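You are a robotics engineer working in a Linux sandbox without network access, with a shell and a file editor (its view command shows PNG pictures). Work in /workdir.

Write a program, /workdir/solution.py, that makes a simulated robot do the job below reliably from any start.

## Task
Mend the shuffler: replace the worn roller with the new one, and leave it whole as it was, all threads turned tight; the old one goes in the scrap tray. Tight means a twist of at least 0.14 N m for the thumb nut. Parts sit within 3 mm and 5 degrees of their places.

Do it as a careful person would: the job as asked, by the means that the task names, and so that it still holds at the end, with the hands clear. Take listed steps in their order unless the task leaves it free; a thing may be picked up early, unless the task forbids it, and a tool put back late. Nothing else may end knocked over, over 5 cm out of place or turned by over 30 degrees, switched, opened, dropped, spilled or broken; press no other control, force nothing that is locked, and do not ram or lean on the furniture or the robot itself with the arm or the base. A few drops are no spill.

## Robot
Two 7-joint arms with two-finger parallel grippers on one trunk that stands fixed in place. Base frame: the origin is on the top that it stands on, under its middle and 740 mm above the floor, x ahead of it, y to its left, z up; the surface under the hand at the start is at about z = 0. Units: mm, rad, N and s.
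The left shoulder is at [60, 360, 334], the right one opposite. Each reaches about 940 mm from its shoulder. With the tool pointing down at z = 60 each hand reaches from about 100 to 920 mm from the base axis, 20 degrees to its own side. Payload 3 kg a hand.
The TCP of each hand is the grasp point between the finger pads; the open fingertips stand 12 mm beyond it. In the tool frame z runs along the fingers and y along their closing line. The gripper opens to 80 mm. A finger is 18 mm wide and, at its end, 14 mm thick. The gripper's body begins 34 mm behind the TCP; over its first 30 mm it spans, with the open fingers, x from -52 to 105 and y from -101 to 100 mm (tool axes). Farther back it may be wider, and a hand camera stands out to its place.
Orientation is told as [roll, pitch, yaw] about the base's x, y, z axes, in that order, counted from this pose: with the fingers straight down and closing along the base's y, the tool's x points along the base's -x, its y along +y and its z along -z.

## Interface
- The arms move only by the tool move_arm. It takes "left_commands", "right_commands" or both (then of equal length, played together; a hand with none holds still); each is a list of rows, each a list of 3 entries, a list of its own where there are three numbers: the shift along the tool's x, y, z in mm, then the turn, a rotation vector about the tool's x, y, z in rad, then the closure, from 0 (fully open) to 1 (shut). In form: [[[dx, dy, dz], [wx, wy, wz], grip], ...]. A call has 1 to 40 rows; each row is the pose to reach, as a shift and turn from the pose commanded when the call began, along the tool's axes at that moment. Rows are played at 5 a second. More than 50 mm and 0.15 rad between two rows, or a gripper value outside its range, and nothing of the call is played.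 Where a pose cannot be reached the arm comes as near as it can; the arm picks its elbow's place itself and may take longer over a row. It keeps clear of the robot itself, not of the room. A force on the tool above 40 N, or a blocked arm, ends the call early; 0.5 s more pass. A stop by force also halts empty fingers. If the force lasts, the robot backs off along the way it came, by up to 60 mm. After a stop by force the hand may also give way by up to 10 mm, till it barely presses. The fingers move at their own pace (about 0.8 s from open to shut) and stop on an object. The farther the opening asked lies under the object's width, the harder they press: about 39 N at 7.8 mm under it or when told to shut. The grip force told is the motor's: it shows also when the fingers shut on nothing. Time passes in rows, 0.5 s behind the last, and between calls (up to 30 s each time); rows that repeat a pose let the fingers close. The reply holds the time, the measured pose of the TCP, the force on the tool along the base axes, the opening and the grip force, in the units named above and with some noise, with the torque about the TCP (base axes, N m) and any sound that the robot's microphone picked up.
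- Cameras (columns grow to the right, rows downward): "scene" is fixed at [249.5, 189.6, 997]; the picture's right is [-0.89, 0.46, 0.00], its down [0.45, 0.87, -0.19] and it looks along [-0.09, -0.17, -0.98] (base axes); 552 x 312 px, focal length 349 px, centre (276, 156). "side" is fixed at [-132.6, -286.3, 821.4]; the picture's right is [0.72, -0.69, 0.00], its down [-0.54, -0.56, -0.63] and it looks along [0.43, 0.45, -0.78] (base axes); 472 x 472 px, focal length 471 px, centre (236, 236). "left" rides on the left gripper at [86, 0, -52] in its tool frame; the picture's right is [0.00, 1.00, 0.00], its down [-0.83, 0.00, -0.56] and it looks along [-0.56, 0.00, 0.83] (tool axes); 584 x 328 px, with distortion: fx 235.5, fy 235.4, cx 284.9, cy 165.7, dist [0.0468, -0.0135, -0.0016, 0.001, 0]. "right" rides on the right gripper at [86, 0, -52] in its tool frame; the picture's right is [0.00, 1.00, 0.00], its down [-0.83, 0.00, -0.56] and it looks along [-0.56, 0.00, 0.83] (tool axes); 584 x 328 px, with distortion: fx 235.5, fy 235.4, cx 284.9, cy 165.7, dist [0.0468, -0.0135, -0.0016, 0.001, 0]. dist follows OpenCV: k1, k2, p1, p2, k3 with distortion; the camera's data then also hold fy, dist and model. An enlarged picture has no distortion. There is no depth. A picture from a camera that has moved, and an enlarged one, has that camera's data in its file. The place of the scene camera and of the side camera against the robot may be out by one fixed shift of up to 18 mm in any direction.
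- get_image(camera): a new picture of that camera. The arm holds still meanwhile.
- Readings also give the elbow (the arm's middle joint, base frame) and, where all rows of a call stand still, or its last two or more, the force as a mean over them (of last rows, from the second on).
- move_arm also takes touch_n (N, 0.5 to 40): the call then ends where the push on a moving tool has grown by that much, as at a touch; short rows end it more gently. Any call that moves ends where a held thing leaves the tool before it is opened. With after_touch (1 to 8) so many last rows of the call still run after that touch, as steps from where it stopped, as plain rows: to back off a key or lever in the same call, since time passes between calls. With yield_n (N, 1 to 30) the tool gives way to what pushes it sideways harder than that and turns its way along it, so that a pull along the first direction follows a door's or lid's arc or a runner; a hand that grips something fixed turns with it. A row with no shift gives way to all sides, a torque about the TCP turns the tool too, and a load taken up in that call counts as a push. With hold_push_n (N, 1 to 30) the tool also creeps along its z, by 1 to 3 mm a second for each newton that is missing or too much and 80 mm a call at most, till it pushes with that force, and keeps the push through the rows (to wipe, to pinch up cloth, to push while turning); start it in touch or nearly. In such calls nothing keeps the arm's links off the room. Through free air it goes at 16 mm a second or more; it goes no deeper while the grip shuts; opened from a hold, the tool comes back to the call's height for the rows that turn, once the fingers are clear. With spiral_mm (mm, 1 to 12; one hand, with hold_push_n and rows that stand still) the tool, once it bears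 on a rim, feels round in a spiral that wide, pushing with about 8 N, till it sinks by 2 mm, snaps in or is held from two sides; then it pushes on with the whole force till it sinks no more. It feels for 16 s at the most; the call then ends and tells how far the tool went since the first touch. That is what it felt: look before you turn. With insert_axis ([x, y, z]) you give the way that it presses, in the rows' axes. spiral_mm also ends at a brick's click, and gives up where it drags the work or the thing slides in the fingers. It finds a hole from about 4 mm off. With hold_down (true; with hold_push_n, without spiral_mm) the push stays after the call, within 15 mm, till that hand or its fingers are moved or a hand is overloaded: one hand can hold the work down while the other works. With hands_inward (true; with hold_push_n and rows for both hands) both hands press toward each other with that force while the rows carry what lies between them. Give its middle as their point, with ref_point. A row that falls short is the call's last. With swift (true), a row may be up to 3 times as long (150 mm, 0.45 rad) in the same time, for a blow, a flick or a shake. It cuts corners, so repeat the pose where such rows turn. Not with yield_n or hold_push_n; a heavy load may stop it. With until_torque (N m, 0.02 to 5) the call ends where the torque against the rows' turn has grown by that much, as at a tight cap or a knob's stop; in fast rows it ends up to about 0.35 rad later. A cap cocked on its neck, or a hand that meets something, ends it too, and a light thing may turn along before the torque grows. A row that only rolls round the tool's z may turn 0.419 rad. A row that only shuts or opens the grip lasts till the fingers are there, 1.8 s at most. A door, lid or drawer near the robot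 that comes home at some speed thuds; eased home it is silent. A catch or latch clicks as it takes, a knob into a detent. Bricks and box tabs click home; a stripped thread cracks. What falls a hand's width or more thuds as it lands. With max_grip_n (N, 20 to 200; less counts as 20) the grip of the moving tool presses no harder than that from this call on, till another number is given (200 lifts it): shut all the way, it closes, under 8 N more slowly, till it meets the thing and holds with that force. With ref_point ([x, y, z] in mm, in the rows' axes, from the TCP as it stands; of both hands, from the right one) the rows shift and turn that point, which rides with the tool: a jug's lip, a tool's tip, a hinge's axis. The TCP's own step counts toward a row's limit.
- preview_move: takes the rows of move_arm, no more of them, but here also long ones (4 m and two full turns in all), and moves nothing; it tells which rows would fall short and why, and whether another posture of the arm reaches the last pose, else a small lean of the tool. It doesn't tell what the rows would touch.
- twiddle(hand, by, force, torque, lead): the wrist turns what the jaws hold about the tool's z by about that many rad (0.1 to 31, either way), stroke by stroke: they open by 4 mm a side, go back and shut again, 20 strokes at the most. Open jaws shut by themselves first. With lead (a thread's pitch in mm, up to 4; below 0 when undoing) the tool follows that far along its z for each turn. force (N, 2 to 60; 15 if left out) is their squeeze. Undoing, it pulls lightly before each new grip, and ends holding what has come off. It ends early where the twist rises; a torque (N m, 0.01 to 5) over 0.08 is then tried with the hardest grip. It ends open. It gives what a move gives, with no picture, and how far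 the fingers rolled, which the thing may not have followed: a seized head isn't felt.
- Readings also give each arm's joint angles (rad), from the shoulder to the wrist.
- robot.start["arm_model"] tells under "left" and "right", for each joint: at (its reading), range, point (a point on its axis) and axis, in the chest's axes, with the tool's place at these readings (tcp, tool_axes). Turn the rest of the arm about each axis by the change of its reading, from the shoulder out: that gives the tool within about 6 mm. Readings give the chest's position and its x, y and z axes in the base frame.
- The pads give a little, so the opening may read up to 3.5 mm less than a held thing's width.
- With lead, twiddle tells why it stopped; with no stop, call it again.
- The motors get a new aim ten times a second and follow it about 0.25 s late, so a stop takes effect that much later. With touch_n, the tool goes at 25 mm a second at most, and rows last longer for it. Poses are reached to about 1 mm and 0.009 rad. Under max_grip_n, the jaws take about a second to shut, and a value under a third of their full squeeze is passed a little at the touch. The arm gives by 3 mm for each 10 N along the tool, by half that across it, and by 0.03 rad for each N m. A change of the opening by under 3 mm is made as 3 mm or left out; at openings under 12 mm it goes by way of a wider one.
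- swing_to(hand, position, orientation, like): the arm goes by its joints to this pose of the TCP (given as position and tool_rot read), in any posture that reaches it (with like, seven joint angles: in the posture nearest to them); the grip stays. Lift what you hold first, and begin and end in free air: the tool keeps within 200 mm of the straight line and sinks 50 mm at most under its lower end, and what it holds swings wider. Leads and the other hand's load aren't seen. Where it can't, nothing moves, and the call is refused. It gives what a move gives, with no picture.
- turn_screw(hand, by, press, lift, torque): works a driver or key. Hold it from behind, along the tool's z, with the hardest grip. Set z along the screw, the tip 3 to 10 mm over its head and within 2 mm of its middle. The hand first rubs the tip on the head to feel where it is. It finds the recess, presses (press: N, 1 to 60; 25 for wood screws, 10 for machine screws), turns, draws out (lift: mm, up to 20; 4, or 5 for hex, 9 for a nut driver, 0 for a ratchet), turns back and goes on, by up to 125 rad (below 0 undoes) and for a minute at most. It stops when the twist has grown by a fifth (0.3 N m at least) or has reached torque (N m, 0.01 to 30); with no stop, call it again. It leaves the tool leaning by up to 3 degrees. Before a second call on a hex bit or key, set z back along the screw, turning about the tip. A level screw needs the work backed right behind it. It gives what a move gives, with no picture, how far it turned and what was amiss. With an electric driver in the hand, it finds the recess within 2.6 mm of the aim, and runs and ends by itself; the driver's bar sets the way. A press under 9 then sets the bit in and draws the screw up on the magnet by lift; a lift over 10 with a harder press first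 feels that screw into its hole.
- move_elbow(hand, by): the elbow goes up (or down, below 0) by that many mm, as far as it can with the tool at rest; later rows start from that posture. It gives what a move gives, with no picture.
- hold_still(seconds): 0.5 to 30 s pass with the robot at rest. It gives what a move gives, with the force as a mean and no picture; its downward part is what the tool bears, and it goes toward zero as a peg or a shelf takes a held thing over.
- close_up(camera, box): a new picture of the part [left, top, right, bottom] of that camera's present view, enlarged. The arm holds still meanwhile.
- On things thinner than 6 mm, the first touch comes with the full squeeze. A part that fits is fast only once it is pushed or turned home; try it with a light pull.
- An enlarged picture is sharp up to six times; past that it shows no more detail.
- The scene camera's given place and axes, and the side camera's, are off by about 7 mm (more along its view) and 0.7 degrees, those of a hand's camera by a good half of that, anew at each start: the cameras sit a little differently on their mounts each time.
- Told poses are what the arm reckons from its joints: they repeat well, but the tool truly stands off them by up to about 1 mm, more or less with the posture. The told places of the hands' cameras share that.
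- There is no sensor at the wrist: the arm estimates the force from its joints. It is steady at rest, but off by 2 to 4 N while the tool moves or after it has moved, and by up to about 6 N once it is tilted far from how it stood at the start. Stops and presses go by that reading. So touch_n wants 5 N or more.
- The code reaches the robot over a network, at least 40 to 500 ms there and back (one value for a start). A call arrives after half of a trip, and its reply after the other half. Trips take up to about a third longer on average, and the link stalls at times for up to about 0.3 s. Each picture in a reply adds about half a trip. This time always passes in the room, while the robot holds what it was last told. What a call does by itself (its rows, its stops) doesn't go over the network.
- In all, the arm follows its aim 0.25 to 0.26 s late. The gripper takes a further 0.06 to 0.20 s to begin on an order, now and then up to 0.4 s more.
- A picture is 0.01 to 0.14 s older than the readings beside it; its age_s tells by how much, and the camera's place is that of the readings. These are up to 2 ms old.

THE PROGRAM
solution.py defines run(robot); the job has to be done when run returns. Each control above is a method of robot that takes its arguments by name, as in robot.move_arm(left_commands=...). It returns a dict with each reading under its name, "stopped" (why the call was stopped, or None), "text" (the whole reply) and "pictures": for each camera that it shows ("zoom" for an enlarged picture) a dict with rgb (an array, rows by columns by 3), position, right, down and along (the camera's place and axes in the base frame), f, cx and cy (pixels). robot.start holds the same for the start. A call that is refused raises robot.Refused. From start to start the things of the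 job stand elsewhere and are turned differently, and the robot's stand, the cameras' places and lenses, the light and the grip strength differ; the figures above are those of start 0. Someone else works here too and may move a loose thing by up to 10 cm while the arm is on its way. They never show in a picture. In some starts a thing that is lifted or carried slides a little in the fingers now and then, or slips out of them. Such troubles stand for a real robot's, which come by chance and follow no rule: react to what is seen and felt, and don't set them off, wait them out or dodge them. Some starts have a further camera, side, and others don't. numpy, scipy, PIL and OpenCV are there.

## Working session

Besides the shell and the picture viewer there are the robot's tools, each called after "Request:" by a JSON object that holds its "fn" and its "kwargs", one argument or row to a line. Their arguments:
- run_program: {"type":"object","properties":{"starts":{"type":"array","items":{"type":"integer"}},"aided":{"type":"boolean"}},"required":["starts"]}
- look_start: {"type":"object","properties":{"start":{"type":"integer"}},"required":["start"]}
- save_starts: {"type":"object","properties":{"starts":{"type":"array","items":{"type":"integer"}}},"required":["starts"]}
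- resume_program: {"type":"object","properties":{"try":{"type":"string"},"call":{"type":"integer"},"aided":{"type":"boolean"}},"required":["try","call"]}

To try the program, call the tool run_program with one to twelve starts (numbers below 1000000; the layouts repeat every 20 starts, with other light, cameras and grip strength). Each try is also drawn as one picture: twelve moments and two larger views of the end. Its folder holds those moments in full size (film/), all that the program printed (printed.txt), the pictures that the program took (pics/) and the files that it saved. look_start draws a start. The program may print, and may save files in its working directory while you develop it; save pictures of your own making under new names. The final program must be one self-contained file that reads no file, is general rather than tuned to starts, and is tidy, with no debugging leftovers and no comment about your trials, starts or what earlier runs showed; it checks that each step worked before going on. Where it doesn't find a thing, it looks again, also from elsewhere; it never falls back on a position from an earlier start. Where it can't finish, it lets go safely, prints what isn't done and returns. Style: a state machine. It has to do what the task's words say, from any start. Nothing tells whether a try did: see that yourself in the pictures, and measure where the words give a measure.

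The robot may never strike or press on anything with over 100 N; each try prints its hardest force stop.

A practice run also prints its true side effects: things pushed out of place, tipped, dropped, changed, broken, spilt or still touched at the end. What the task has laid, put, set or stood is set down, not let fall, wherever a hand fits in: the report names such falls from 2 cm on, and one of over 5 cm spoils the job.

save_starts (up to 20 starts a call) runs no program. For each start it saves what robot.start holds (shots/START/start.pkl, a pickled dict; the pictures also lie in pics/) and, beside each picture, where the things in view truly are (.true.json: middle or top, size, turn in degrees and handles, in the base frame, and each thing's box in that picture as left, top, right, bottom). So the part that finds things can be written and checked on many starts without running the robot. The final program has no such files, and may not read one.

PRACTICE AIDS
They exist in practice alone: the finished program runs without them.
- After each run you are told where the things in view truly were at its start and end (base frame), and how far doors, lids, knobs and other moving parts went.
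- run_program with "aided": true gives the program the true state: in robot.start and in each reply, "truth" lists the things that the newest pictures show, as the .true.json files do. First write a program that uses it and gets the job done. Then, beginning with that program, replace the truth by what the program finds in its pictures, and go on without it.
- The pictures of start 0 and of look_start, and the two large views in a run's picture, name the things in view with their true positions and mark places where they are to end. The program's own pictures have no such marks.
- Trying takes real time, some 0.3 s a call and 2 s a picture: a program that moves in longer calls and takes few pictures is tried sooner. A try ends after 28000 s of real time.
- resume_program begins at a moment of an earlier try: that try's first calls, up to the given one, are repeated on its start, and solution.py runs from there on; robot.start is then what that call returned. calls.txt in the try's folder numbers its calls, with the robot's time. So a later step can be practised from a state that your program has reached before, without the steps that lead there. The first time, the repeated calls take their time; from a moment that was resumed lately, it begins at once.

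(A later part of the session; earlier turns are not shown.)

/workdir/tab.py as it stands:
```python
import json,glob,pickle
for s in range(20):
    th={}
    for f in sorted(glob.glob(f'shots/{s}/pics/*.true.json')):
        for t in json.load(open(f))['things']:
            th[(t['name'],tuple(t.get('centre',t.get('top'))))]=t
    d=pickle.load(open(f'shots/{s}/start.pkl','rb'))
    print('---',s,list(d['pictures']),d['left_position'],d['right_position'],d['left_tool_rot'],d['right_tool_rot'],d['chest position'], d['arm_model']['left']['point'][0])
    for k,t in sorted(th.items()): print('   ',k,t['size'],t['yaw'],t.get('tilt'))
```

```bash
cd /workdir && python3 tab.py | cut -c1-230
```

```text
--- 0 ['scene', 'right', 'left', 'side'] [417.2, 385.4, 346.1] [484.3, 32.6, 367.1] [0.0, 0.0, 0.0] [0.0, 0.0, 0.0] [-0.0, -0.1, 334.0] [60.0, 360.0, 0.0]
    ('card feeder', (308.0, 178.0, 90.0)) [120.0, 136.0, 30.0] -84.0 0
    ('card shuffler', (313.0, 132.0, 46.0)) [220.0, 136.0, 91.0] -84.0 0
    ('feed roller', (305.0, 203.0, 69.0)) [22.0, 68.0, 22.0] -84.0 9
    ('leaflet', (560.0, 22.0, 133.0)) [420.0, 193.0, 265.0] -90.0 0
    ('new roller', (296.0, 302.0, 19.0)) [22.0, 68.0, 22.0] -112.0 11
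    ('roller rest', (296.0, 302.0, 11.0)) [50.0, 80.0, 21.0] -112.0 0
    ('scrap tray', (205.0, -150.0, 4.0)) [120.0, 90.0] -90.0 None
    ('thumb nut', (250.0, 172.0, 91.0)) [21.0, 21.0, 24.0] -84.0 0
    ('thumb nut', (365.0, 185.0, 91.0)) [21.0, 21.0, 24.0] -84.0 0
    ('worn roller', (310.0, 153.0, 69.0)) [22.0, 68.0, 22.0] -84.0 9
--- 1 ['scene', 'right', 'left', 'side'] [472.9, 476.6, 293.8] [550.8, 45.3, 314.5] [0.0, 0.002, -0.002] [0.0, 0.0, -0.002] [0.0, 0.0, 333.9] [60.0, 360.0, 0.0]
    ('card feeder', (175.0, 147.0, 90.0)) [120.0, 136.0, 30.0] -91.0 0
    ('card shuffler', (174.0, 101.0, 46.0)) [220.0, 136.0, 91.0] -91.0 0
    ('feed roller', (175.0, 172.0, 69.0)) [22.0, 68.0, 22.0] -91.0 9
    ('leaflet', (493.0, 184.0, 133.0)) [420.0, 193.0, 265.0] -76.0 0
    ('new roller', (265.0, 297.0, 19.0)) [22.0, 68.0, 22.0] -82.0 11
    ('roller rest', (265.0, 298.0, 11.0)) [50.0, 80.0, 21.0] -82.0 0
    ('scrap tray', (205.0, -200.0, 4.0)) [120.0, 90.0] -90.0 None
    ('thumb nut', (117.0, 149.0, 91.0)) [21.0, 21.0, 24.0] -91.0 0
    ('thumb nut', (233.0, 147.0, 91.0)) [21.0, 21.0, 24.0] -91.0 0
    ('worn roller', (174.0, 122.0, 69.0)) [22.0, 68.0, 22.0] -91.0 9
--- 2 ['scene', 'right', 'left', 'side'] [505.5, 300.4, 292.6] [508.8, -175.8, 280.3] [0.0, 0.0, 0.0] [0.0, 0.0, 0.002] [-0.1, 0.1, 333.9] [60.0, 360.0, 0.0]
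    ('card feeder', (408.0, 96.0, 90.0)) [120.0, 136.0, 30.0] -114.0 0
    ('card shuffler', (389.0, 54.0, 46.0)) [220.0, 136.0, 91.0] -114.0 0
    ('feed roller', (418.0, 119.0, 69.0)) [22.0, 68.0, 22.0] -114.0 9
    ('leaflet', (660.0, -31.0, 133.0)) [420.0, 193.0, 265.0] -90.0 0
    ('new roller', (391.0, 243.0, 19.0)) [22.0, 68.0, 22.0] -103.0 11
    ('roller rest', (391.0, 244.0, 11.0)) [50.0, 80.0, 21.0] -103.0 0
    ('scrap tray', (305.0, -200.0, 4.0)) [120.0, 90.0] -90.0 None
    ('scrap tray', (305.0, -200.0, 13.0)) [130.0, 100.0, 25.0] -90.0 0
    ('thumb nut', (355.0, 121.0, 91.0)) [21.0, 21.0, 24.0] -114.0 0
    ('thumb nut', (461.0, 73.0, 91.0)) [21.0, 21.0, 24.0] -114.0 0
    ('worn roller', (398.0, 73.0, 69.0)) [22.0, 68.0, 22.0] -114.0 9
--- 3 ['scene', 'right', 'left', 'side'] [456.8, 428.3, 358.2] [521.1, -7.8, 316.0] [0.0, 0.0, -0.002] [0.0, 0.0, 0.0] [0.0, 0.0, 334.0] [60.0, 360.0, 0.0]
    ('card feeder', (264.0, 126.0, 90.0)) [120.0, 136.0, 30.0] -141.0 0
    ('card shuffler', (228.0, 97.0, 46.0)) [220.0, 136.0, 91.0] -141.0 0
    ('feed roller', (283.0, 142.0, 69.0)) [22.0, 68.0, 22.0] -141.0 9
    ('leaflet', (598.0, 137.0, 133.0)) [420.0, 193.0, 265.0] -92.0 0
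    ('new roller', (216.0, 288.0, 19.0)) [22.0, 68.0, 22.0] -70.0 11
    ('scrap tray', (255.0, -200.0, 4.0)) [120.0, 90.0] -90.0 None
    ('thumb nut', (228.0, 172.0, 91.0)) [21.0, 21.0, 24.0] -141.0 0
    ('thumb nut', (301.0, 82.0, 91.0)) [21.0, 21.0, 24.0] -141.0 0
    ('worn roller', (244.0, 111.0, 69.0)) [22.0, 68.0, 22.0] -141.0 9
--- 4 ['scene', 'right', 'left', 'side'] [458.8, 490.7, 324.2] [671.9, -56.1, 276.9] [0.0, 0.0, -0.002] [0.0, 0.0, 0.0] [0.0, 0.1, 334.1] [60.0, 360.0, 0.0]
    ('card feeder', (313.0, 183.0, 90.0)) [120.0, 136.0, 30.0] -113.0 0
    ('card shuffler', (296.0, 141.0, 46.0)) [220.0, 136.0, 91.0] -113.0 0
    ('feed roller', (323.0, 207.0, 69.0)) [22.0, 68.0, 22.0] -113.0 9
    ('leaflet', (598.0, 173.0, 133.0)) [420.0, 193.0, 265.0] -99.0 0
    ('new roller', (196.0, 326.0, 19.0)) [22.0, 68.0, 22.0] -65.0 11
    ('roller rest', (196.0, 327.0, 11.0)) [50.0, 80.0, 21.0] -65.0 0
    ('scrap tray', (305.0, -100.0, 4.0)) [120.0, 90.0] -90.0 None
    ('thumb nut', (260.0, 207.0, 91.0)) [21.0, 21.0, 24.0] -113.0 0
    ('thumb nut', (367.0, 162.0, 91.0)) [21.0, 21.0, 24.0] -113.0 0
    ('worn roller', (304.0, 161.0, 69.0)) [22.0, 68.0, 22.0] -113.0 9
--- 5 ['scene', 'right', 'left', 'side'] [434.0, 353.5, 325.5] [658.1, -44.2, 315.9] [0.0, 0.0, 0.0] [0.0, 0.0, 0.0] [-0.0, -0.1, 334.2] [60.0, 360.0, 0.0]
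    ('card feeder', (288.0, 159.0, 90.0)) [120.0, 136.0, 30.0] -116.0 0
    ('card shuffler', (268.0, 117.0, 46.0)) [220.0, 136.0, 91.0] -116.0 0
    ('feed roller', (300.0, 182.0, 69.0)) [22.0, 68.0, 22.0] -116.0 9
    ('leaflet', (544.0, -20.0, 133.0)) [420.0, 193.0, 265.0] -84.0 0
    ('new roller', (361.0, 333.0, 19.0)) [22.0, 68.0, 22.0] -57.0 11
    ('roller rest', (361.0, 334.0, 11.0)) [50.0, 80.0, 21.0] -57.0 0
    ('scrap tray', (305.0, -150.0, 4.0)) [120.0, 90.0] -90.0 None
    ('thumb nut', (237.0, 185.0, 91.0)) [21.0, 21.0, 24.0] -116.0 0
    ('thumb nut', (341.0, 134.0, 91.0)) [21.0, 21.0, 24.0] -116.0 0
    ('worn roller', (278.0, 137.0, 69.0)) [22.0, 68.0, 22.0] -116.0 9
--- 6 ['scene', 'right', 'left', 'side'] [489.1, 460.5, 284.4] [484.3, -28.4, 345.8] [0.0, 0.0, -0.002] [0.0, 0.0, 0.0] [-0.1, 0.0, 333.9] [60.0, 360.0, 0.0]
    ('card feeder', (239.0, 150.0, 90.0)) [120.0, 136.0, 30.0] -94.0 0
    ('card shuffler', (236.0, 104.0, 46.0)) [220.0, 136.0, 91.0] -94.0 0
    ('feed roller', (241.0, 175.0, 69.0)) [22.0, 68.0, 22.0] -94.0 9
    ('leaflet', (479.0, 87.0, 133.0)) [420.0, 193.0, 265.0] -94.0 0
    ('new roller', (253.0, 306.0, 19.0)) [22.0, 68.0, 22.0] -73.0 11
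    ('roller rest', (253.0, 306.0, 11.0)) [50.0, 80.0, 21.0] -73.0 0
    ('scrap tray', (205.0, -200.0, 4.0)) [120.0, 90.0] -90.0 None
    ('thumb nut', (181.0, 155.0, 91.0)) [21.0, 21.0, 24.0] -94.0 0
    ('thumb nut', (297.0, 146.0, 91.0)) [21.0, 21.0, 24.0] -94.0 0
    ('worn roller', (237.0, 125.0, 69.0)) [22.0, 68.0, 22.0] -94.0 9
--- 7 ['scene', 'right', 'left', 'side'] [523.1, 385.0, 301.8] [522.3, -92.4, 363.7] [0.0, 0.0, 0.0] [0.0, 0.002, 0.0] [0.0, -0.2, 333.9] [60.0, 360.0, 0.0]
    ('card feeder', (275.0, 147.0, 90.0)) [120.0, 136.0, 30.0] -68.0 0
    ('card shuffler', (293.0, 104.0, 46.0)) [220.0, 136.0, 91.0] -68.0 0
    ('feed roller', (266.0, 171.0, 69.0)) [22.0, 68.0, 22.0] -68.0 9
    ('leaflet', (516.0, 84.0, 133.0)) [420.0, 193.0, 265.0] -89.0 0
    ('new roller', (107.0, 204.0, 19.0)) [22.0, 68.0, 22.0] -78.0 11
    ('scrap tray', (255.0, -150.0, 4.0)) [120.0, 90.0] -90.0 None
    ('thumb nut', (221.0, 126.0, 91.0)) [21.0, 21.0, 24.0] -68.0 0
    ('thumb nut', (329.0, 169.0, 91.0)) [21.0, 21.0, 24.0] -68.0 0
    ('worn roller', (285.0, 124.0, 69.0)) [22.0, 68.0, 22.0] -68.0 9
--- 8 ['scene', 'right', 'left', 'side'] [470.8, 463.4, 303.4] [558.5, -44.5, 345.1] [0.0, 0.0, 0.0] [0.002, 0.0, 0.0] [0.2, -0.1, 333.9] [60.0, 360.0, 0.0]
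    ('card feeder', (164.0, 97.0, 90.0)) [120.0, 136.0, 30.0] -80.0 0
    ('card shuffler', (172.0, 52.0, 46.0)) [220.0, 136.0, 91.0] -80.0 0
    ('feed roller', (160.0, 122.0, 69.0)) [22.0, 68.0, 22.0] -80.0 9
    ('leaflet', (616.0, 146.0, 133.0)) [420.0, 193.0, 265.0] -95.0 0
    ('new roller', (354.0, 311.0, 19.0)) [22.0, 68.0, 22.0] -125.0 11
    ('roller rest', (354.0, 312.0, 11.0)) [50.0, 80.0, 21.0] -125.0 0
    ('scrap tray', (392.0, 46.0, 4.0)) [120.0, 90.0] -45.0 None
    ('scrap tray', (392.0, 46.0, 13.0)) [130.0, 100.0, 25.0] -45.0 0
    ('thumb nut', (107.0, 88.0, 91.0)) [21.0, 21.0, 24.0] -80.0 0
    ('thumb nut', (221.0, 108.0, 91.0)) [21.0, 21.0, 24.0] -80.0 0
    ('worn roller', (169.0, 73.0, 69.0)) [22.0, 68.0, 22.0] -80.0 9
--- 9 ['scene', 'right', 'left', 'side'] [565.2, 283.6, 325.1] [574.2, -248.9, 367.0] [0.0, 0.0, 0.0] [0.0, 0.0, 0.0] [0.1, -0.0, 334.1] [60.0, 360.0, 0.0]
    ('card feeder', (412.0, 44.0, 90.0)) [120.0, 136.0, 30.0] -121.0 0
    ('card shuffler', (388.0, 4.0, 46.0)) [220.0, 136.0, 91.0] -121.0 0
    ('feed roller', (425.0, 65.0, 69.0)) [22.0, 68.0, 22.0] -121.0 9
    ('leaflet', (638.0, 34.0, 133.0)) [420.0, 193.0, 265.0] -96.0 0
    ('new roller', (312.0, 256.0, 19.0)) [22.0, 68.0, 22.0] -83.0 11
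    ('roller rest', (312.0, 257.0, 11.0)) [50.0, 80.0, 21.0] -83.0 0
    ('scrap tray', (305.0, -250.0, 4.0)) [120.0, 90.0] -90.0 None
    ('thumb nut', (363.0, 75.0, 91.0)) [21.0, 21.0, 24.0] -121.0 0
    ('thumb nut', (462.0, 14.0, 91.0)) [21.0, 21.0, 24.0] -121.0 0
    ('worn roller', (399.0, 23.0, 69.0)) [22.0, 68.0, 22.0] -121.0 9
--- 10 ['scene', 'right', 'left', 'side'] [567.3, 359.6, 270.4] [634.8, -170.9, 328.7] [0.0, -0.002, -0.002] [0.0, 0.0, 0.0] [0.1, -0.1, 333.9] [60.0, 360.0, 0.0]
    ('card feeder', (228.0, 91.0, 90.0)) [120.0, 136.0, 30.0] -72.0 0
    ('card shuffler', (243.0, 47.0, 46.0)) [220.0, 136.0, 91.0] -72.0 0
    ('feed roller', (220.0, 115.0, 69.0)) [22.0, 68.0, 22.0] -72.0 9
    ('leaflet', (542.0, -23.0, 133.0)) [420.0, 193.0, 265.0] -75.0 0
    ('new roller', (358.0, 271.0, 19.0)) [22.0, 68.0, 22.0] -56.0 11
    ('roller rest', (358.0, 271.0, 11.0)) [50.0, 80.0, 21.0] -56.0 0
    ('scrap tray', (255.0, -200.0, 4.0)) [120.0, 90.0] -90.0 None
    ('thumb nut', (173.0, 74.0, 91.0)) [21.0, 21.0, 24.0] -72.0 0
    ('thumb nut', (283.0, 110.0, 91.0)) [21.0, 21.0, 24.0] -72.0 0
    ('worn roller', (236.0, 68.0, 69.0)) [22.0, 68.0, 22.0] -72.0 9
--- 11 ['scene', 'right', 'left', 'side'] [525.1, 268.6, 262.6] [502.6, -201.2, 294.2] [0.0, 0.0, -0.002] [0.0, 0.002, 0.002] [0.0, -0.2, 334.0] [60.0, 360.0, 0.0]
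    ('card feeder', (236.0, 62.0, 90.0)) [120.0, 136.0, 30.0] -26.0 0
    ('card shuffler', (277.0, 42.0, 46.0)) [220.0, 136.0, 91.0] -26.0 0
    ('feed roller', (213.0, 73.0, 69.0)) [22.0, 68.0, 22.0] -26.0 9
    ('leaflet', (607.0, 22.0, 133.0)) [420.0, 193.0, 265.0] -92.0 0
    ('new roller', (273.0, 275.0, 19.0)) [22.0, 68.0, 22.0] -62.0 11
    ('roller rest', (273.0, 276.0, 11.0)) [50.0, 80.0, 21.0] -62.0 0
    ('scrap tray', (305.0, -200.0, 4.0)) [120.0, 90.0] -90.0 None
    ('scrap tray', (305.0, -200.0, 13.0)) [130.0, 100.0, 25.0] -90.0 0
    ('thumb nut', (210.0, 11.0, 91.0)) [21.0, 21.0, 24.0] -26.0 0
    ('thumb nut', (260.0, 115.0, 91.0)) [21.0, 21.0, 24.0] -26.0 0
    ('worn roller', (258.0, 52.0, 69.0)) [22.0, 68.0, 22.0] -26.0 9
--- 12 ['scene', 'right', 'left', 'side'] [454.5, 494.7, 362.8] [558.2, 43.0, 346.1] [0.0, 0.0, 0.0] [0.0, 0.0, 0.0] [-0.0, 0.1, 334.0] [60.0, 360.0, 0.0]
    ('card feeder', (176.0, 163.0, 90.0)) [120.0, 136.0, 30.0] -18.0 0
    ('card shuffler', (220.0, 149.0, 46.0)) [220.0, 136.0, 91.0] -18.0 0
    ('feed roller', (152.0, 171.0, 69.0)) [22.0, 68.0, 22.0] -18.0 9
    ('leaflet', (558.0, 179.0, 133.0)) [420.0, 193.0, 265.0] -100.0 0
    ('new roller', (344.0, 323.0, 19.0)) [22.0, 68.0, 22.0] -85.0 11
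    ('roller rest', (344.0, 324.0, 11.0)) [50.0, 80.0, 21.0] -85.0 0
    ('scrap tray', (305.0, -150.0, 4.0)) [120.0, 90.0] -90.0 None
    ('thumb nut', (157.0, 108.0, 91.0)) [21.0, 21.0, 24.0] -18.0 0
    ('thumb nut', (193.0, 219.0, 91.0)) [21.0, 21.0, 24.0] -18.0 0
    ('worn roller', (199.0, 156.0, 69.0)) [22.0, 68.0, 22.0] -18.0 9
--- 13 ['scene', 'right', 'left', 'side'] [455.0, 326.3, 304.4] [506.6, -141.0, 352.8] [0.0, 0.0, 0.0] [0.0, 0.0, 0.0] [0.1, -0.1, 333.9] [60.0, 360.0, 0.0]
    ('card feeder', (357.0, 116.0, 90.0)) [120.0, 136.0, 30.0] -139.0 0
    ('card shuffler', (322.0, 86.0, 46.0)) [220.0, 136.0, 91.0] -139.0 0
    ('feed roller', (376.0, 133.0, 69.0)) [22.0, 68.0, 22.0] -139.0 9
    ('leaflet', (587.0, -69.0, 133.0)) [420.0, 193.0, 265.0] -84.0 0
    ('new roller', (241.0, 268.0, 19.0)) [22.0, 68.0, 22.0] -109.0 11
    ('roller rest', (241.0, 269.0, 11.0)) [50.0, 80.0, 21.0] -109.0 0
    ('scrap tray', (255.0, -200.0, 4.0)) [120.0, 90.0] -90.0 None
    ('scrap tray', (255.0, -200.0, 13.0)) [130.0, 100.0, 25.0] -90.0 0
    ('thumb nut', (319.0, 161.0, 91.0)) [21.0, 21.0, 24.0] -139.0 0
    ('thumb nut', (396.0, 74.0, 91.0)) [21.0, 21.0, 24.0] -139.0 0
    ('worn roller', (338.0, 100.0, 69.0)) [22.0, 68.0, 22.0] -139.0 9
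--- 14 ['scene', 'right', 'left', 'side'] [462.3, 436.1, 354.9] [633.2, -0.8, 341.5] [0.0, 0.0, 0.0] [0.0, 0.0, 0.0] [-0.1, -0.1, 333.9] [60.0, 360.0, 0.0]
    ('card feeder', (365.0, 176.0, 90.0)) [120.0, 136.0, 30.0] -109.0 0
    ('card shuffler', (349.0, 133.0, 46.0)) [220.0, 136.0, 91.0] -109.0 0
    ('feed roller', (373.0, 200.0, 69.0)) [22.0, 68.0, 22.0] -109.0 9
    ('leaflet', (602.0, 237.0, 133.0)) [420.0, 193.0, 265.0] -101.0 0
    ('new roller', (375.0, 320.0, 19.0)) [22.0, 68.0, 22.0] -110.0 11
    ('roller rest', (375.0, 321.0, 11.0)) [50.0, 80.0, 21.0] -110.0 0
    ('scrap tray', (305.0, -150.0, 4.0)) [120.0, 90.0] -90.0 None
    ('thumb nut', (310.0, 196.0, 91.0)) [21.0, 21.0, 24.0] -109.0 0
    ('thumb nut', (420.0, 158.0, 91.0)) [21.0, 21.0, 24.0] -109.0 0
    ('worn roller', (356.0, 153.0, 69.0)) [22.0, 68.0, 22.0] -109.0 9
--- 15 ['scene', 'right', 'left', 'side'] [539.3, 350.7, 292.0] [538.6, -87.9, 350.7] [0.0, 0.0, 0.0] [0.0, 0.0, 0.0] [0.1, -0.2, 333.9] [60.0, 360.0, 0.0]
    ('card feeder', (314.0, 119.0, 90.0)) [120.0, 136.0, 30.0] -73.0 0
    ('card shuffler', (328.0, 75.0, 46.0)) [220.0, 136.0, 91.0] -73.0 0
    ('feed roller', (307.0, 143.0, 69.0)) [22.0, 68.0, 22.0] -73.0 9
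    ('leaflet', (586.0, 136.0, 133.0)) [420.0, 193.0, 265.0] -97.0 0
    ('new roller', (193.0, 294.0, 19.0)) [22.0, 68.0, 22.0] -92.0 11
    ('scrap tray', (305.0, -150.0, 4.0)) [120.0, 90.0] -90.0 None
    ('scrap tray', (305.0, -150.0, 13.0)) [130.0, 100.0, 25.0] -90.0 0
    ('thumb nut', (259.0, 103.0, 91.0)) [21.0, 21.0, 24.0] -73.0 0
    ('thumb nut', (370.0, 137.0, 91.0)) [21.0, 21.0, 24.0] -73.0 0
    ('worn roller', (321.0, 96.0, 69.0)) [22.0, 68.0, 22.0] -73.0 9
--- 16 ['scene', 'right', 'left', 'side'] [457.1, 448.2, 295.7] [520.5, -33.4, 350.8] [0.0, 0.0, 0.0] [0.0, 0.003, 0.002] [0.1, 0.1, 334.0] [60.0, 360.0, 0.0]
    ('card feeder', (423.0, 211.0, 90.0)) [120.0, 136.0, 30.0] -117.0 0
    ('card shuffler', (402.0, 170.0, 46.0)) [220.0, 136.0, 91.0] -117.0 0
    ('feed roller', (435.0, 234.0, 69.0)) [22.0, 68.0, 22.0] -117.0 9
    ('leaflet', (645.0, 264.0, 133.0)) [420.0, 193.0, 265.0] -91.0 0
    ('new roller', (171.0, 269.0, 19.0)) [22.0, 68.0, 22.0] -67.0 11
    ('roller rest', (170.0, 270.0, 11.0)) [50.0, 80.0, 21.0] -67.0 0
    ('scrap tray', (305.0, -100.0, 4.0)) [120.0, 90.0] -90.0 None
    ('scrap tray', (305.0, -100.0, 13.0)) [130.0, 100.0, 25.0] -90.0 0
    ('thumb nut', (372.0, 238.0, 91.0)) [21.0, 21.0, 24.0] -117.0 0
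    ('thumb nut', (475.0, 186.0, 91.0)) [21.0, 21.0, 24.0] -117.0 0
    ('worn roller', (412.0, 189.0, 69.0)) [22.0, 68.0, 22.0] -117.0 9
--- 17 ['scene', 'right', 'left', 'side'] [439.3, 328.7, 365.7] [615.7, -161.9, 352.7] [0.002, 0.0, 0.0] [0.0, 0.0, 0.0] [-0.2, -0.1, 334.1] [60.0, 360.0, 0.0]
    ('card feeder', (279.0, 127.0, 90.0)) [120.0, 136.0, 30.0] -82.0 0
    ('card shuffler', (286.0, 81.0, 46.0)) [220.0, 136.0, 91.0] -82.0 0
    ('feed roller', (276.0, 152.0, 69.0)) [22.0, 68.0, 22.0] -82.0 9
    ('leaflet', (545.0, -39.0, 133.0)) [420.0, 193.0, 265.0] -93.0 0
    ('new roller', (232.0, 259.0, 19.0)) [22.0, 68.0, 22.0] -125.0 11
    ('roller rest', (233.0, 259.0, 11.0)) [50.0, 80.0, 21.0] -125.0 0
    ('scrap tray', (205.0, -200.0, 4.0)) [120.0, 90.0] -90.0 None
    ('thumb nut', (222.0, 120.0, 91.0)) [21.0, 21.0, 24.0] -82.0 0
    ('thumb nut', (337.0, 136.0, 91.0)) [21.0, 21.0, 24.0] -82.0 0
    ('worn roller', (283.0, 103.0, 69.0)) [22.0, 68.0, 22.0] -82.0 9
--- 18 ['scene', 'right', 'left', 'side'] [390.9, 518.4, 291.7] [558.2, 71.9, 352.5] [0.0, 0.0, 0.0] [0.0, 0.0, 0.0] [0.1, -0.1, 333.8] [60.0, 360.0, 0.0]
    ('card feeder', (330.0, 207.0, 90.0)) [120.0, 136.0, 30.0] -118.0 0
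    ('card shuffler', (308.0, 166.0, 46.0)) [220.0, 136.0, 91.0] -118.0 0
    ('feed roller', (342.0, 229.0, 69.0)) [22.0, 68.0, 22.0] -118.0 9
    ('leaflet', (585.0, 95.0, 133.0)) [420.0, 193.0, 265.0] -105.0 0
    ('new roller', (194.0, 418.0, 19.0)) [22.0, 68.0, 22.0] -118.0 11
    ('roller rest', (194.0, 418.0, 11.0)) [50.0, 80.0, 21.0] -118.0 0
    ('scrap tray', (305.0, -50.0, 4.0)) [120.0, 90.0] -90.0 None
    ('scrap tray', (305.0, -50.0, 13.0)) [130.0, 100.0, 25.0] -90.0 0
    ('thumb nut', (279.0, 235.0, 91.0)) [21.0, 21.0, 24.0] -118.0 0
    ('thumb nut', (381.0, 180.0, 91.0)) [21.0, 21.0, 24.0] -118.0 0
    ('worn roller', (318.0, 185.0, 69.0)) [22.0, 68.0, 22.0] -118.0 9
--- 19 ['scene', 'right', 'left', 'side'] [511.4, 230.2, 352.1] [589.8, -187.3, 354.4] [0.0, 0.002, -0.001] [0.0, 0.0, 0.0] [0.1, -0.0, 334.0] [60.0, 360.0, 0.0]
    ('card feeder', (370.0, 76.0, 90.0)) [120.0, 136.0, 30.0] -118.0 0
    ('card shuffler', (348.0, 36.0, 46.0)) [220.0, 136.0, 91.0] -118.0 0
    ('feed roller', (382.0, 99.0, 69.0)) [22.0, 68.0, 22.0] -118.0 9
    ('leaflet', (576.0, 68.0, 133.0)) [420.0, 193.0, 265.0] -90.0 0
    ('new roller', (324.0, 254.0, 19.0)) [22.0, 68.0, 22.0] -67.0 11
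    ('roller rest', (324.0, 255.0, 11.0)) [50.0, 80.0, 21.0] -67.0 0
    ('scrap tray', (255.0, -200.0, 4.0)) [120.0, 90.0] -90.0 None
    ('thumb nut', (319.0, 104.0, 91.0)) [21.0, 21.0, 24.0] -118.0 0
    ('thumb nut', (421.0, 50.0, 91.0)) [21.0, 21.0, 24.0] -118.0 0
    ('worn roller', (358.0, 55.0, 69.0)) [22.0, 68.0, 22.0] -118.0 9
```

```bash
cd /workdir && python3 -c "
import cv2,numpy as np
fs=['runs/009_start0/k0.png','runs/009_start0/k1.png','runs/009_start0/k2.png','runs/009_start0/k4.png']
ims=[cv2.resize(cv2.imread(f),None,fx=1.25,fy=1.25) for f in fs]
cv2.imwrite('v/a.png',np.vstack([np.hstack(ims[:2]),np.hstack(ims[2:])]))
fs=['runs/009_start0/i1.png','runs/009_start0/i3.png','runs/009_start0/j1.png','runs/009_start0/j6.png']
ims=[cv2.resize(cv2.imread(f),(640,480)) for f in fs]
cv2.imwrite('v/b.png',np.vstack([np.hstack(ims[:2]),np.hstack(ims[2:])]))
"; grep -n "" runs/009_start0/printed.txt | cut -c1-200 | sed -n 22,62p
```

```text
22:fine t 563.7 p [294.7, 303.9, 25.5] rot [0.011, 0.003, 2.756] F [2.3, 12.8, 8.3] T [-1.45, 0.53, -0.32] w 40.0 0.0 stop None | cmd [296.6 300.3  20.8]
23:fine t 564.7 p [295.4, 302.5, 25.5] rot [0.009, 0.007, 2.751] F [0.5, 15.1, 10.5] T [-1.66, 0.47, -0.58] w 40.0 0.0 stop None | cmd [297.9 298.4  19.3]
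24:fine t 565.7 p [295.2, 302.9, 25.3] rot [0.003, 0.004, 2.754] F [-0.3, 17.7, 11.8] T [-2.12, 0.44, -0.69] w 40.0 0.1 stop None | cmd [298.5 297.9  17.8]
25:      err [-0.8  0.9  1.3]
26: t 568.1 p [296.1, 302.3, 24.4] rot [-0.014, 0.004, 2.756] F [-2.3, 12.6, 11.4] T [-1.32, 0.45, -0.58] w 20.9 22.1 stop None | cmd [298.5 297.9  17.8]
27: t 569.9 p [298.3, 298.0, 47.9] rot [-0.031, -0.005, 2.77] F [1.6, 2.3, -0.8] T [-0.48, 0.33, -0.01] w 20.9 22.6 stop None | cmd [298.5 297.9  47.8]
28: t 571.5 p [298.1, 298.0, 128.7] rot [-0.031, -0.007, 2.768] F [-0.1, 0.3, 1.6] T [-0.05, 0.05, 0.05] w 20.9 22.0 stop None | cmd [298.5 297.9 127.8]
29: t 573.0 p [309.1, 152.3, 135.5] rot [-0.002, -0.002, -3.019] F [2.3, 0.1, 3.2] T [-0.06, 0.45, -0.16] w 20.9 22.2 stop None | cmd [309.4 152.4 135. ]
30:fine t 574.0 p [309.3, 152.3, 135.3] rot [-0.001, -0.002, -3.028] F [1.6, 0.3, 2.3] T [-0.01, 0.36, -0.1] w 20.9 21.9 stop None | cmd [309.6 152.5 134.5]
31:fine t 575.0 p [310.0, 152.9, 134.7] rot [0.004, 0.007, -3.019] F [1.6, 0.3, 1.0] T [-0.09, 0.37, -0.12] w 20.9 22.8 stop None | cmd [309.7 152.5 134.2]
32:fine t 576.0 p [309.1, 151.7, 134.5] rot [-0.002, -0.002, -3.019] F [2.5, -0.3, 1.9] T [0.0, 0.39, -0.15] w 20.9 22.2 stop None | cmd [309.  152.  134.5]
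33:      err [-0.26 -0.68 -0.5 ]
34:     card shuffler [313.0, 124.0, 46.0] -82.0 0
35:     card feeder [397.0, -254.0, 15.0] -83.0 0
36:     feed roller [303.0, 195.0, 69.0] -82.0 11
37:     new roller [310.0, 152.0, 129.0] -83.0 12
38:     thumb nut [330.0, -60.0, 12.0] 96.0 0
39:     thumb nut [391.0, -40.0, 12.0] -84.0 0
40:     worn roller [207.0, -144.0, 15.0] -1.0 11
41: t 577.4 p [308.3, 152.0, 89.5] rot [-0.002, -0.002, -3.019] F [0.7, -0.2, 2.2] T [-0.13, 0.22, 0.11] w 20.9 21.9 stop None | cmd [309.  152.   89.5]
42:fine t 578.4 p [309.9, 152.3, 90.6] rot [-0.002, -0.002, -3.028] F [2.1, 0.5, 2.2] T [-0.18, 0.31, 0.05] w 20.9 22.4 stop None | cmd [310.1 152.4  90. ]
43:fine t 579.4 p [309.1, 153.0, 89.8] rot [-0.002, -0.002, -3.028] F [1.6, 0.7, 2.0] T [-0.19, 0.24, 0.13] w 20.9 22.5 stop None | cmd [309.6 152.5  89.4]
44:fine t 580.5 p [309.6, 152.3, 89.6] rot [0.004, 0.005, -3.019] F [0.9, 0.0, 1.3] T [-0.09, 0.16, 0.09] w 20.9 22.4 stop None | cmd [309.8 151.8  89.6]
45:      err [ 0.24 -0.08 -0.4 ]
46:     card shuffler [313.0, 124.0, 46.0] -82.0 0
47:     card feeder [397.0, -254.0, 15.0] -83.0 0
48:     feed roller [303.0, 195.0, 69.0] -82.0 11
49:     new roller [311.0, 152.0, 84.0] -83.0 12
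50:     thumb nut [330.0, -60.0, 12.0] 96.0 0
51:     thumb nut [391.0, -40.0, 12.0] -84.0 0
52:     worn roller [207.0, -144.0, 15.0] -1.0 11
53:   >> ["stopped in row 7 (right hand): the force on the tool changed by as much as was asked; the commanded pose now lies on the row's line, as far along as the tool got"]
54: t 582.9 p [309.8, 152.4, 83.2] rot [0.004, 0.005, -3.019] F [0.9, 1.5, 0.9] T [-0.24, 0.14, 0.01] w 20.9 22.1 stop stopped in row 7 (right hand): the force on the tool changed by as much as was as
55:     card shuffler [313.0, 124.0, 46.0] -82.0 0
56:     card feeder [397.0, -254.0, 15.0] -83.0 0
57:     feed roller [303.0, 195.0, 69.0] -82.0 11
58:     new roller [311.0, 152.0, 78.0] -83.0 12
59:     thumb nut [330.0, -60.0, 12.0] 96.0 0
60:     thumb nut [391.0, -40.0, 12.0] -84.0 0
61: t 585.1 p [309.8, 152.4, 83.1] rot [0.004, 0.005, -3.019] F [1.0, 1.4, 0.6] T [-0.21, 0.14, 0.0] w 36.0 0.0 stop None | cmd [309.8 152.4  83.2]
62: t 586.3 p [310.1, 151.8, 162.5] rot [0.002, 0.007, -3.021] F [1.1, 1.6, 1.7] T [-0.03, 0.22, -0.07] w 36.0 0.1 stop None | cmd [309.8 152.4 163.2]
```

View /workdir/v/a.png

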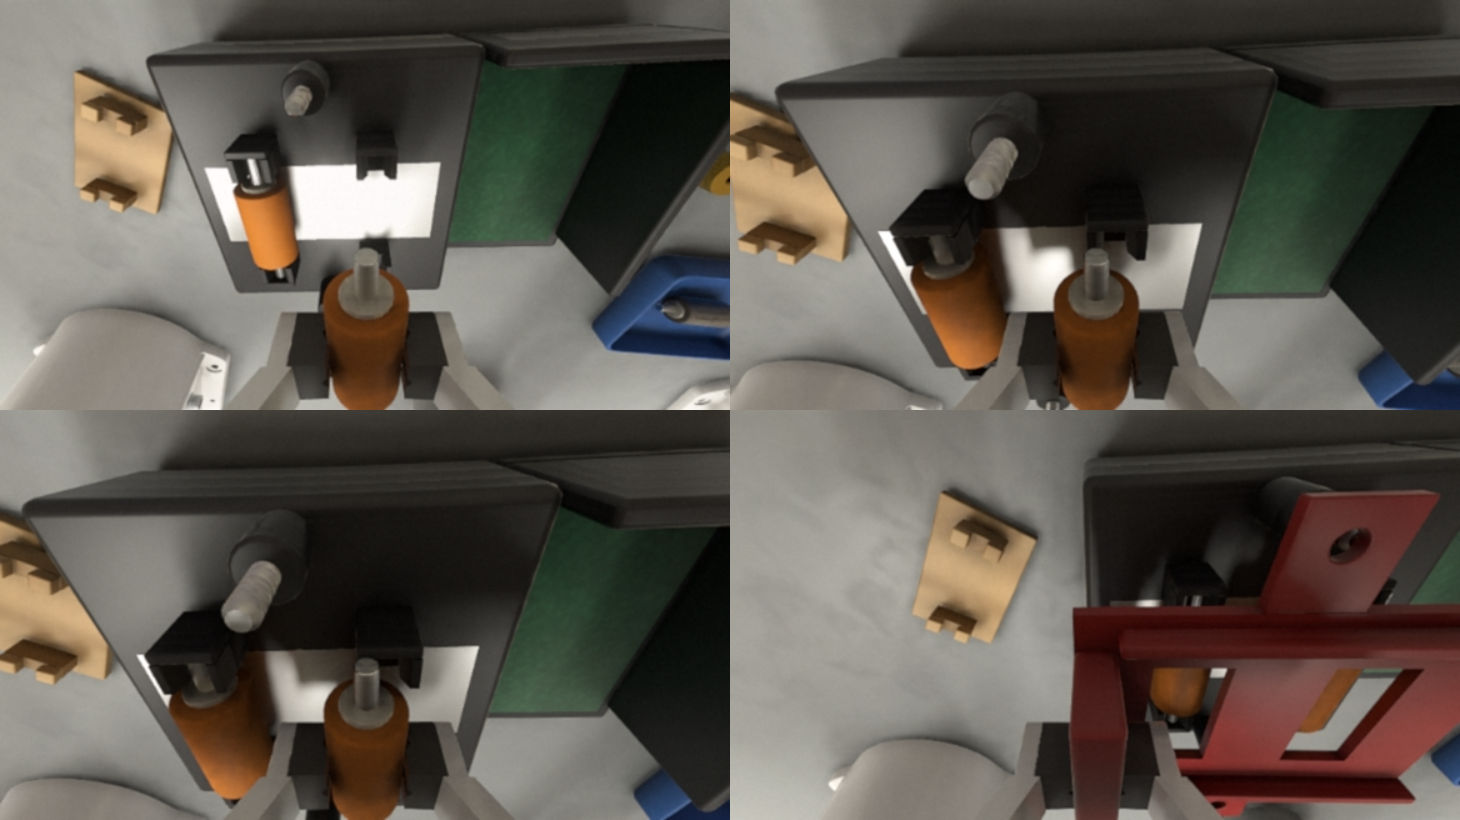

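View /workdir/v/b.png

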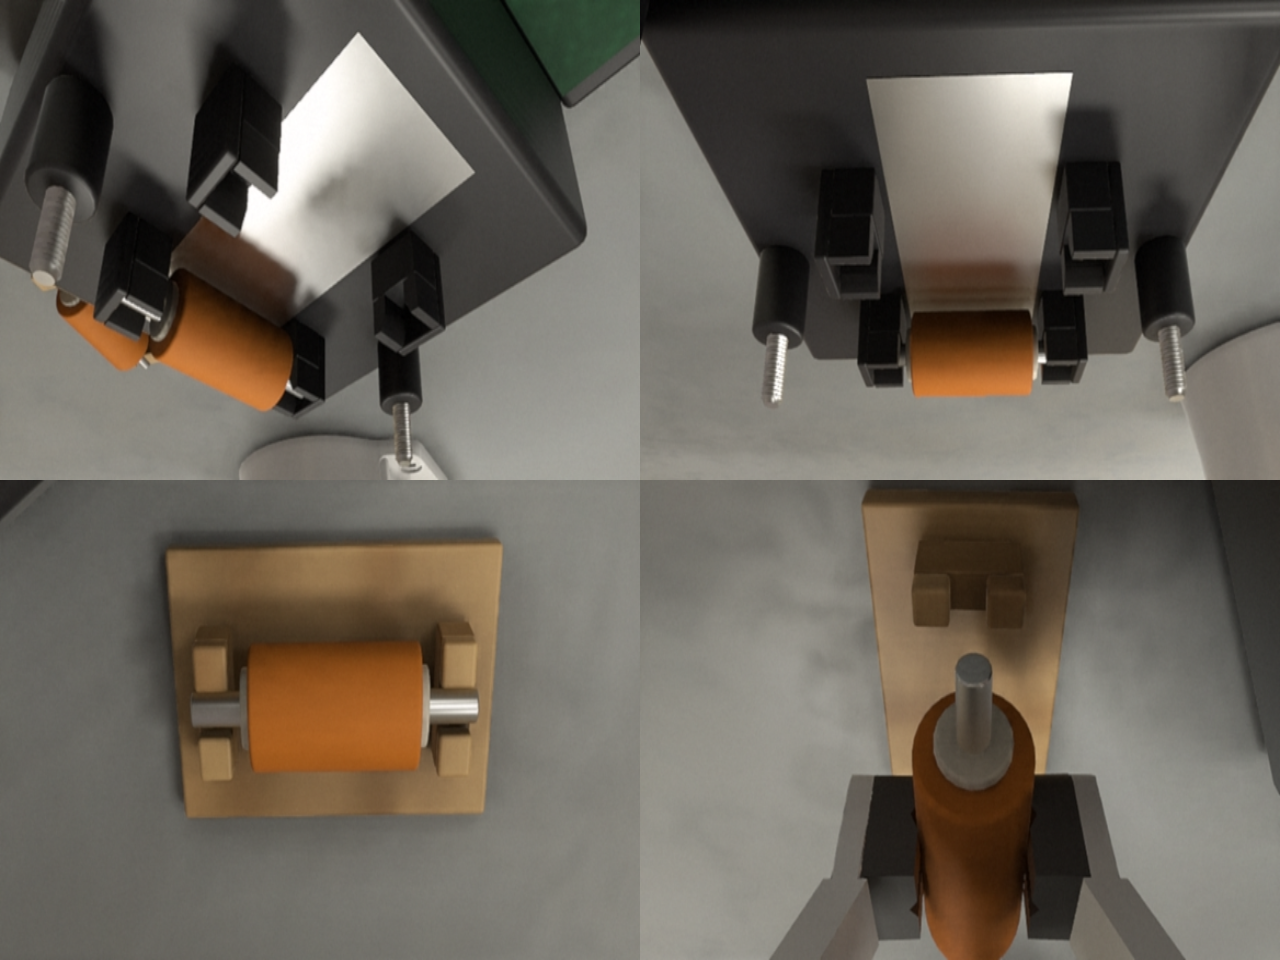

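```bash
cd /workdir && grep -E "twiddle|>>" runs/005_start0/printed.txt runs/006_start0/printed.txt | cut -c1-520 | head -16; tail -3 runs/004_start0/printed.txt | cut -c1-200; grep -i twiddle runs/006_start0/calls.txt | cut -c1-200; python3 -c "
import pickle
s=pickle.load(open('shots/0/start.pkl','rb'))
print(s['arm_model']['right']); print(s.keys())"
```

```text
runs/005_start0/printed.txt:twiddle t 128.5 p [365.4, 185.3, 104.2] rot [0.0, 0.01, -1.279] F [1.1, 1.1, 1.0] T [-0.28, 0.15, -0.03] w 33.1 0.2 stop None | cmd [365.4 185.3 104.2]
runs/005_start0/printed.txt:twiddle t 200.9 p [365.5, 185.2, 106.7] rot [-0.005, 0.002, -1.272] F [1.5, 0.9, 0.9] T [-0.28, 0.3, 0.07] w 33.1 0.0 stop None | cmd [365.5 185.2 106.7]
runs/005_start0/printed.txt:twiddle t 232.2 p [365.1, 184.8, 112.5] rot [-0.007, 0.004, -1.271] F [2.0, 1.0, 0.4] T [-0.16, 0.42, -0.14] w 20.9 19.9 stop it has come off its thread and is still held | cmd [365.1 184.8 112.5]
runs/006_start0/printed.txt:twiddle t 324.7 p [249.0, 171.0, 105.9] rot [0.01, 0.0, -1.096] F [1.8, -0.2, -0.2] T [-0.11, 0.37, -0.19] w 33.8 0.0 stop None | cmd [249.  171.  105.9]
runs/006_start0/printed.txt:twiddle t 396.7 p [248.8, 171.2, 108.3] rot [0.009, 0.012, -1.087] F [1.4, 0.5, 1.8] T [-0.33, 0.43, 0.1] w 32.8 0.0 stop None | cmd [248.8 171.2 108.3]
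runs/006_start0/printed.txt:twiddle t 427.5 p [249.4, 169.7, 114.6] rot [0.005, 0.01, -1.089] F [0.3, 0.5, 2.8] T [-0.24, -0.02, 0.06] w 20.9 19.2 stop it has come off its thread and is still held | cmd [249.4 169.7 114.6]
fingers rolled: -3.002
strokes: 3
[{'name': 'card shuffler', 'centre': [313.0, 132.0, 46.0], 'size': [220.0, 136.0, 91.0], 'yaw': -84.0, 'tilt': 0, 'foot_top_z': [0.0, 91.0]}, {'name': 'card feeder', 'centre': [308.0, 178.0, 90.0], 's
29 56.9 s twiddle
30 128.5 s twiddle
32 200.9 s twiddle
34 232.2 s twiddle
52 324.7 s twiddle
54 396.7 s twiddle
56 427.5 s twiddle
{'at': [0.64542, 0.06789, 0.10402, 1.89333, -0.0075, 1.18037, 0.75259], 'range': [[-2.86234, 2.86234], [-1.72788, 1.72788], [-2.86234, 2.86234], [0.10472, 3.03687], [-2.86234, 2.86234], [-0.57596, 3.12414], [-3.64774, 2.07694]], 'point': [[60.0, -360.0, 0.0], [60.0, -360.0, 0.0], [77.1, -347.1, 315.3], [137.4, -291.0, 309.7], [420.1, -27.4, 240.0], [420.1, -27.4, 240.0], [484.3, 32.7, 133.0]], 'axis': [[0.0, 0.0, 1.0], [-0.6016, 0.7988, 0.0], [0.0542, 0.0408, 0.9977], [-0.681, 0.7322, 0.007], [0.6754, 0.6318, -0.3803], [-0.6831, 0.7303, 0.0002], [0.0, 0.0003, -1.0]], 'slides': [False, False, False, False, False, False, False], 'tcp': [484.3, 32.8, 33.0], 'tool_axes': [[-1.0, 0.0005, 0.0], [0.0005, 1.0, 0.0003], [0.0, 0.0003, -1.0]]}
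dict_keys(['stopped', 'text', 't', 'left_position', 'left_tool_rot', 'left_ft_force', 'left_torque', 'left_grip_width', 'left_gripper_force', 'left_joint angles', 'left_elbow', 'right_position', 'right_tool_rot', 'right_ft_force', 'right_torque', 'right_grip_width', 'right_gripper_force', 'right_joint angles', 'right_elbow', 'chest position', 'chest axes', 'pictures', 'arm_model'])
```

```bash
cd /workdir && cat t6.py | head -60; cat runs/011_start16/log.txt | grep -E "^[rl] " | cut -c1-120
```

```text
from tl import *
import time
whole=SHUFFLER+placed(FEEDER,pose(75*Z))+[x for s in SIDES for x in placed(SEATED_NUT,pose((0,58*s,79)))+placed(WORN_ROLLER,pose((24.5*s,0,68.6)))]
def err(T,t,per=360):
    if T is None: return '     -      '
    U=tpose(t); return '%5.1f %6.1f'%(length((T-U)[:2,3]),(np.degrees(yaw_of(T)-yaw_of(U))+per/2)%per-per/2)
for s in (1,3,4,7,8,9,10,12,14,15,16,18):
    th=truths(s); ps=[]
    for n in ('s1','s2','scene'):
        raw=und(ld(f'runs/010_start{s}/{n}.pkl')); g=white_balance(Picture(raw,1)); ps.append(Picture(raw,g))
        for t in raw['truth']: th[t['name']]=t
    L,a=search(ps[:2],LEAFLET,'cream'); L2,a2=search(ps,LEAFLET,'cream')
    L3,a3,_=fit(ps[:2],LEAFLET,L2,FLAT*3,reaches=(30,20,12,8))
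    print('%2d L %.2f'%(s,a),err(L,th['leaflet']),'%.2f'%a2,err(L2,th['leaflet']),'%.2f'%a3,err(L3,th['leaflet']),end=' ')
    oth=[(LEAFLET,L2)]
    S,b=search(ps[:2],whole,'red',oth); oth+=[(whole,S)]
    R,c=search(ps[:2],ROLLER,'orange',oth,19); Tr,d=search(ps[:2],TRAY,'blue',oth)
    print('| S %.2f'%b,err(S,th['card feeder']),'| R %.2f'%c,err(R,th['new roller'],180),'| T %.2f'%d,err(Tr,th['scrap tray'],180),end=' ')
    R,c=search(ps[1:2],ROLLER,'orange',oth,19);print('| R %.2f'%c,err(R,th['new roller'],180))
r   23 -0.22   1,2,3:arm:54   1,2,3:arm:39   1,2,3:arm:21     2,3:arm:97     2,3:arm:36   1,2,3:far:19
r   23  0.00     2,3:arm:85     2,3:arm:76    2,3:body:35     2,3:arm:22      3:body:31      3:body:28
r   23  0.22    2,3:body:48    2,3:body:34     2,3:body:9      3:body:22      3:body:17      3:body:14
r  203 -0.22     2,3:body:5    2,3:body:34    2,3:body:48    2,3:body:62    2,3:body:79    2,3:body:88
r  203  0.00    2,3:body:34     2,3:arm:76     2,3:arm:82    2,3:body:81   1,2,3:body:5  1,2,3:body:15
r  203  0.22     2,3:arm:97   1,2,3:arm:35   1,2,3:arm:72   1,2,3:arm:86  1,2,3:arm:104  1,2,3:arm:119
r  -67  0.00   1,2,3:arm:59   1,2,3:arm:12      3:body:44      3:body:33       3:body:3             OK
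r  113  0.00             OK     2,3:arm:76   1,2,3:arm:48   1,2,3:arm:80  1,2,3:arm:113  1,2,3:arm:134
l   23 -0.22 1,2,3:joint 4 at its end (1 is at the shoulder):164 1,2,3:body:119  1,2,3:body:60    2,3:body:86     2,3:bo
l   23  0.00 1,2,3:joint 2, 4 at its end (1 is at the shoulder):146 1,2,3:joint 2, 4 at its end (1 is at the shoulder):8
l   23  0.22 1,2,3:joint 2, 4 at its end (1 is at the shoulder):114 2,3:joint 2, 4 at its end (1 is at the shoulder):88 
l  203 -0.22 2,3:joint 4 at its end (1 is at the shoulder):31 2,3:joint 2, 4 at its end (1 is at the shoulder):88 1,2,3:
l  203  0.00 2,3:joint 4 at its end (1 is at the shoulder):93 1,2,3:joint 2, 4 at its end (1 is at the shoulder):85 1,2,
l  203  0.22 1,2,3:body:102 1,2,3:body:143 1,2,3:body:163 1,2,3:body:173 1,2,3:body:181 1,2,3:body:186
l  -67  0.00 1,2,3:joint 4 at its end (1 is at the shoulder):130 1,2,3:joint 2, 4 at its end (1 is at the shoulder):79 2
l  113  0.00 2,3:joint 2, 4 at its end (1 is at the shoulder):61 1,2,3:joint 2, 4 at its end (1 is at the shoulder):78 1
```

```bash
cd /workdir && python3 -c "
import cv2,numpy as np
fs=['runs/007_start0/g0.png','runs/007_start0/f6.png','runs/007_start0/f7.png','runs/007_start0/f8.png','runs/006_start0/h1.png','runs/006_start0/h4.png']
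ims=[cv2.resize(cv2.imread(f),(480,360)) for f in fs]
cv2.imwrite('v/b.png',np.vstack([np.hstack(ims[:3]),np.hstack(ims[3:])]))
"
```

```text
(no output)
```

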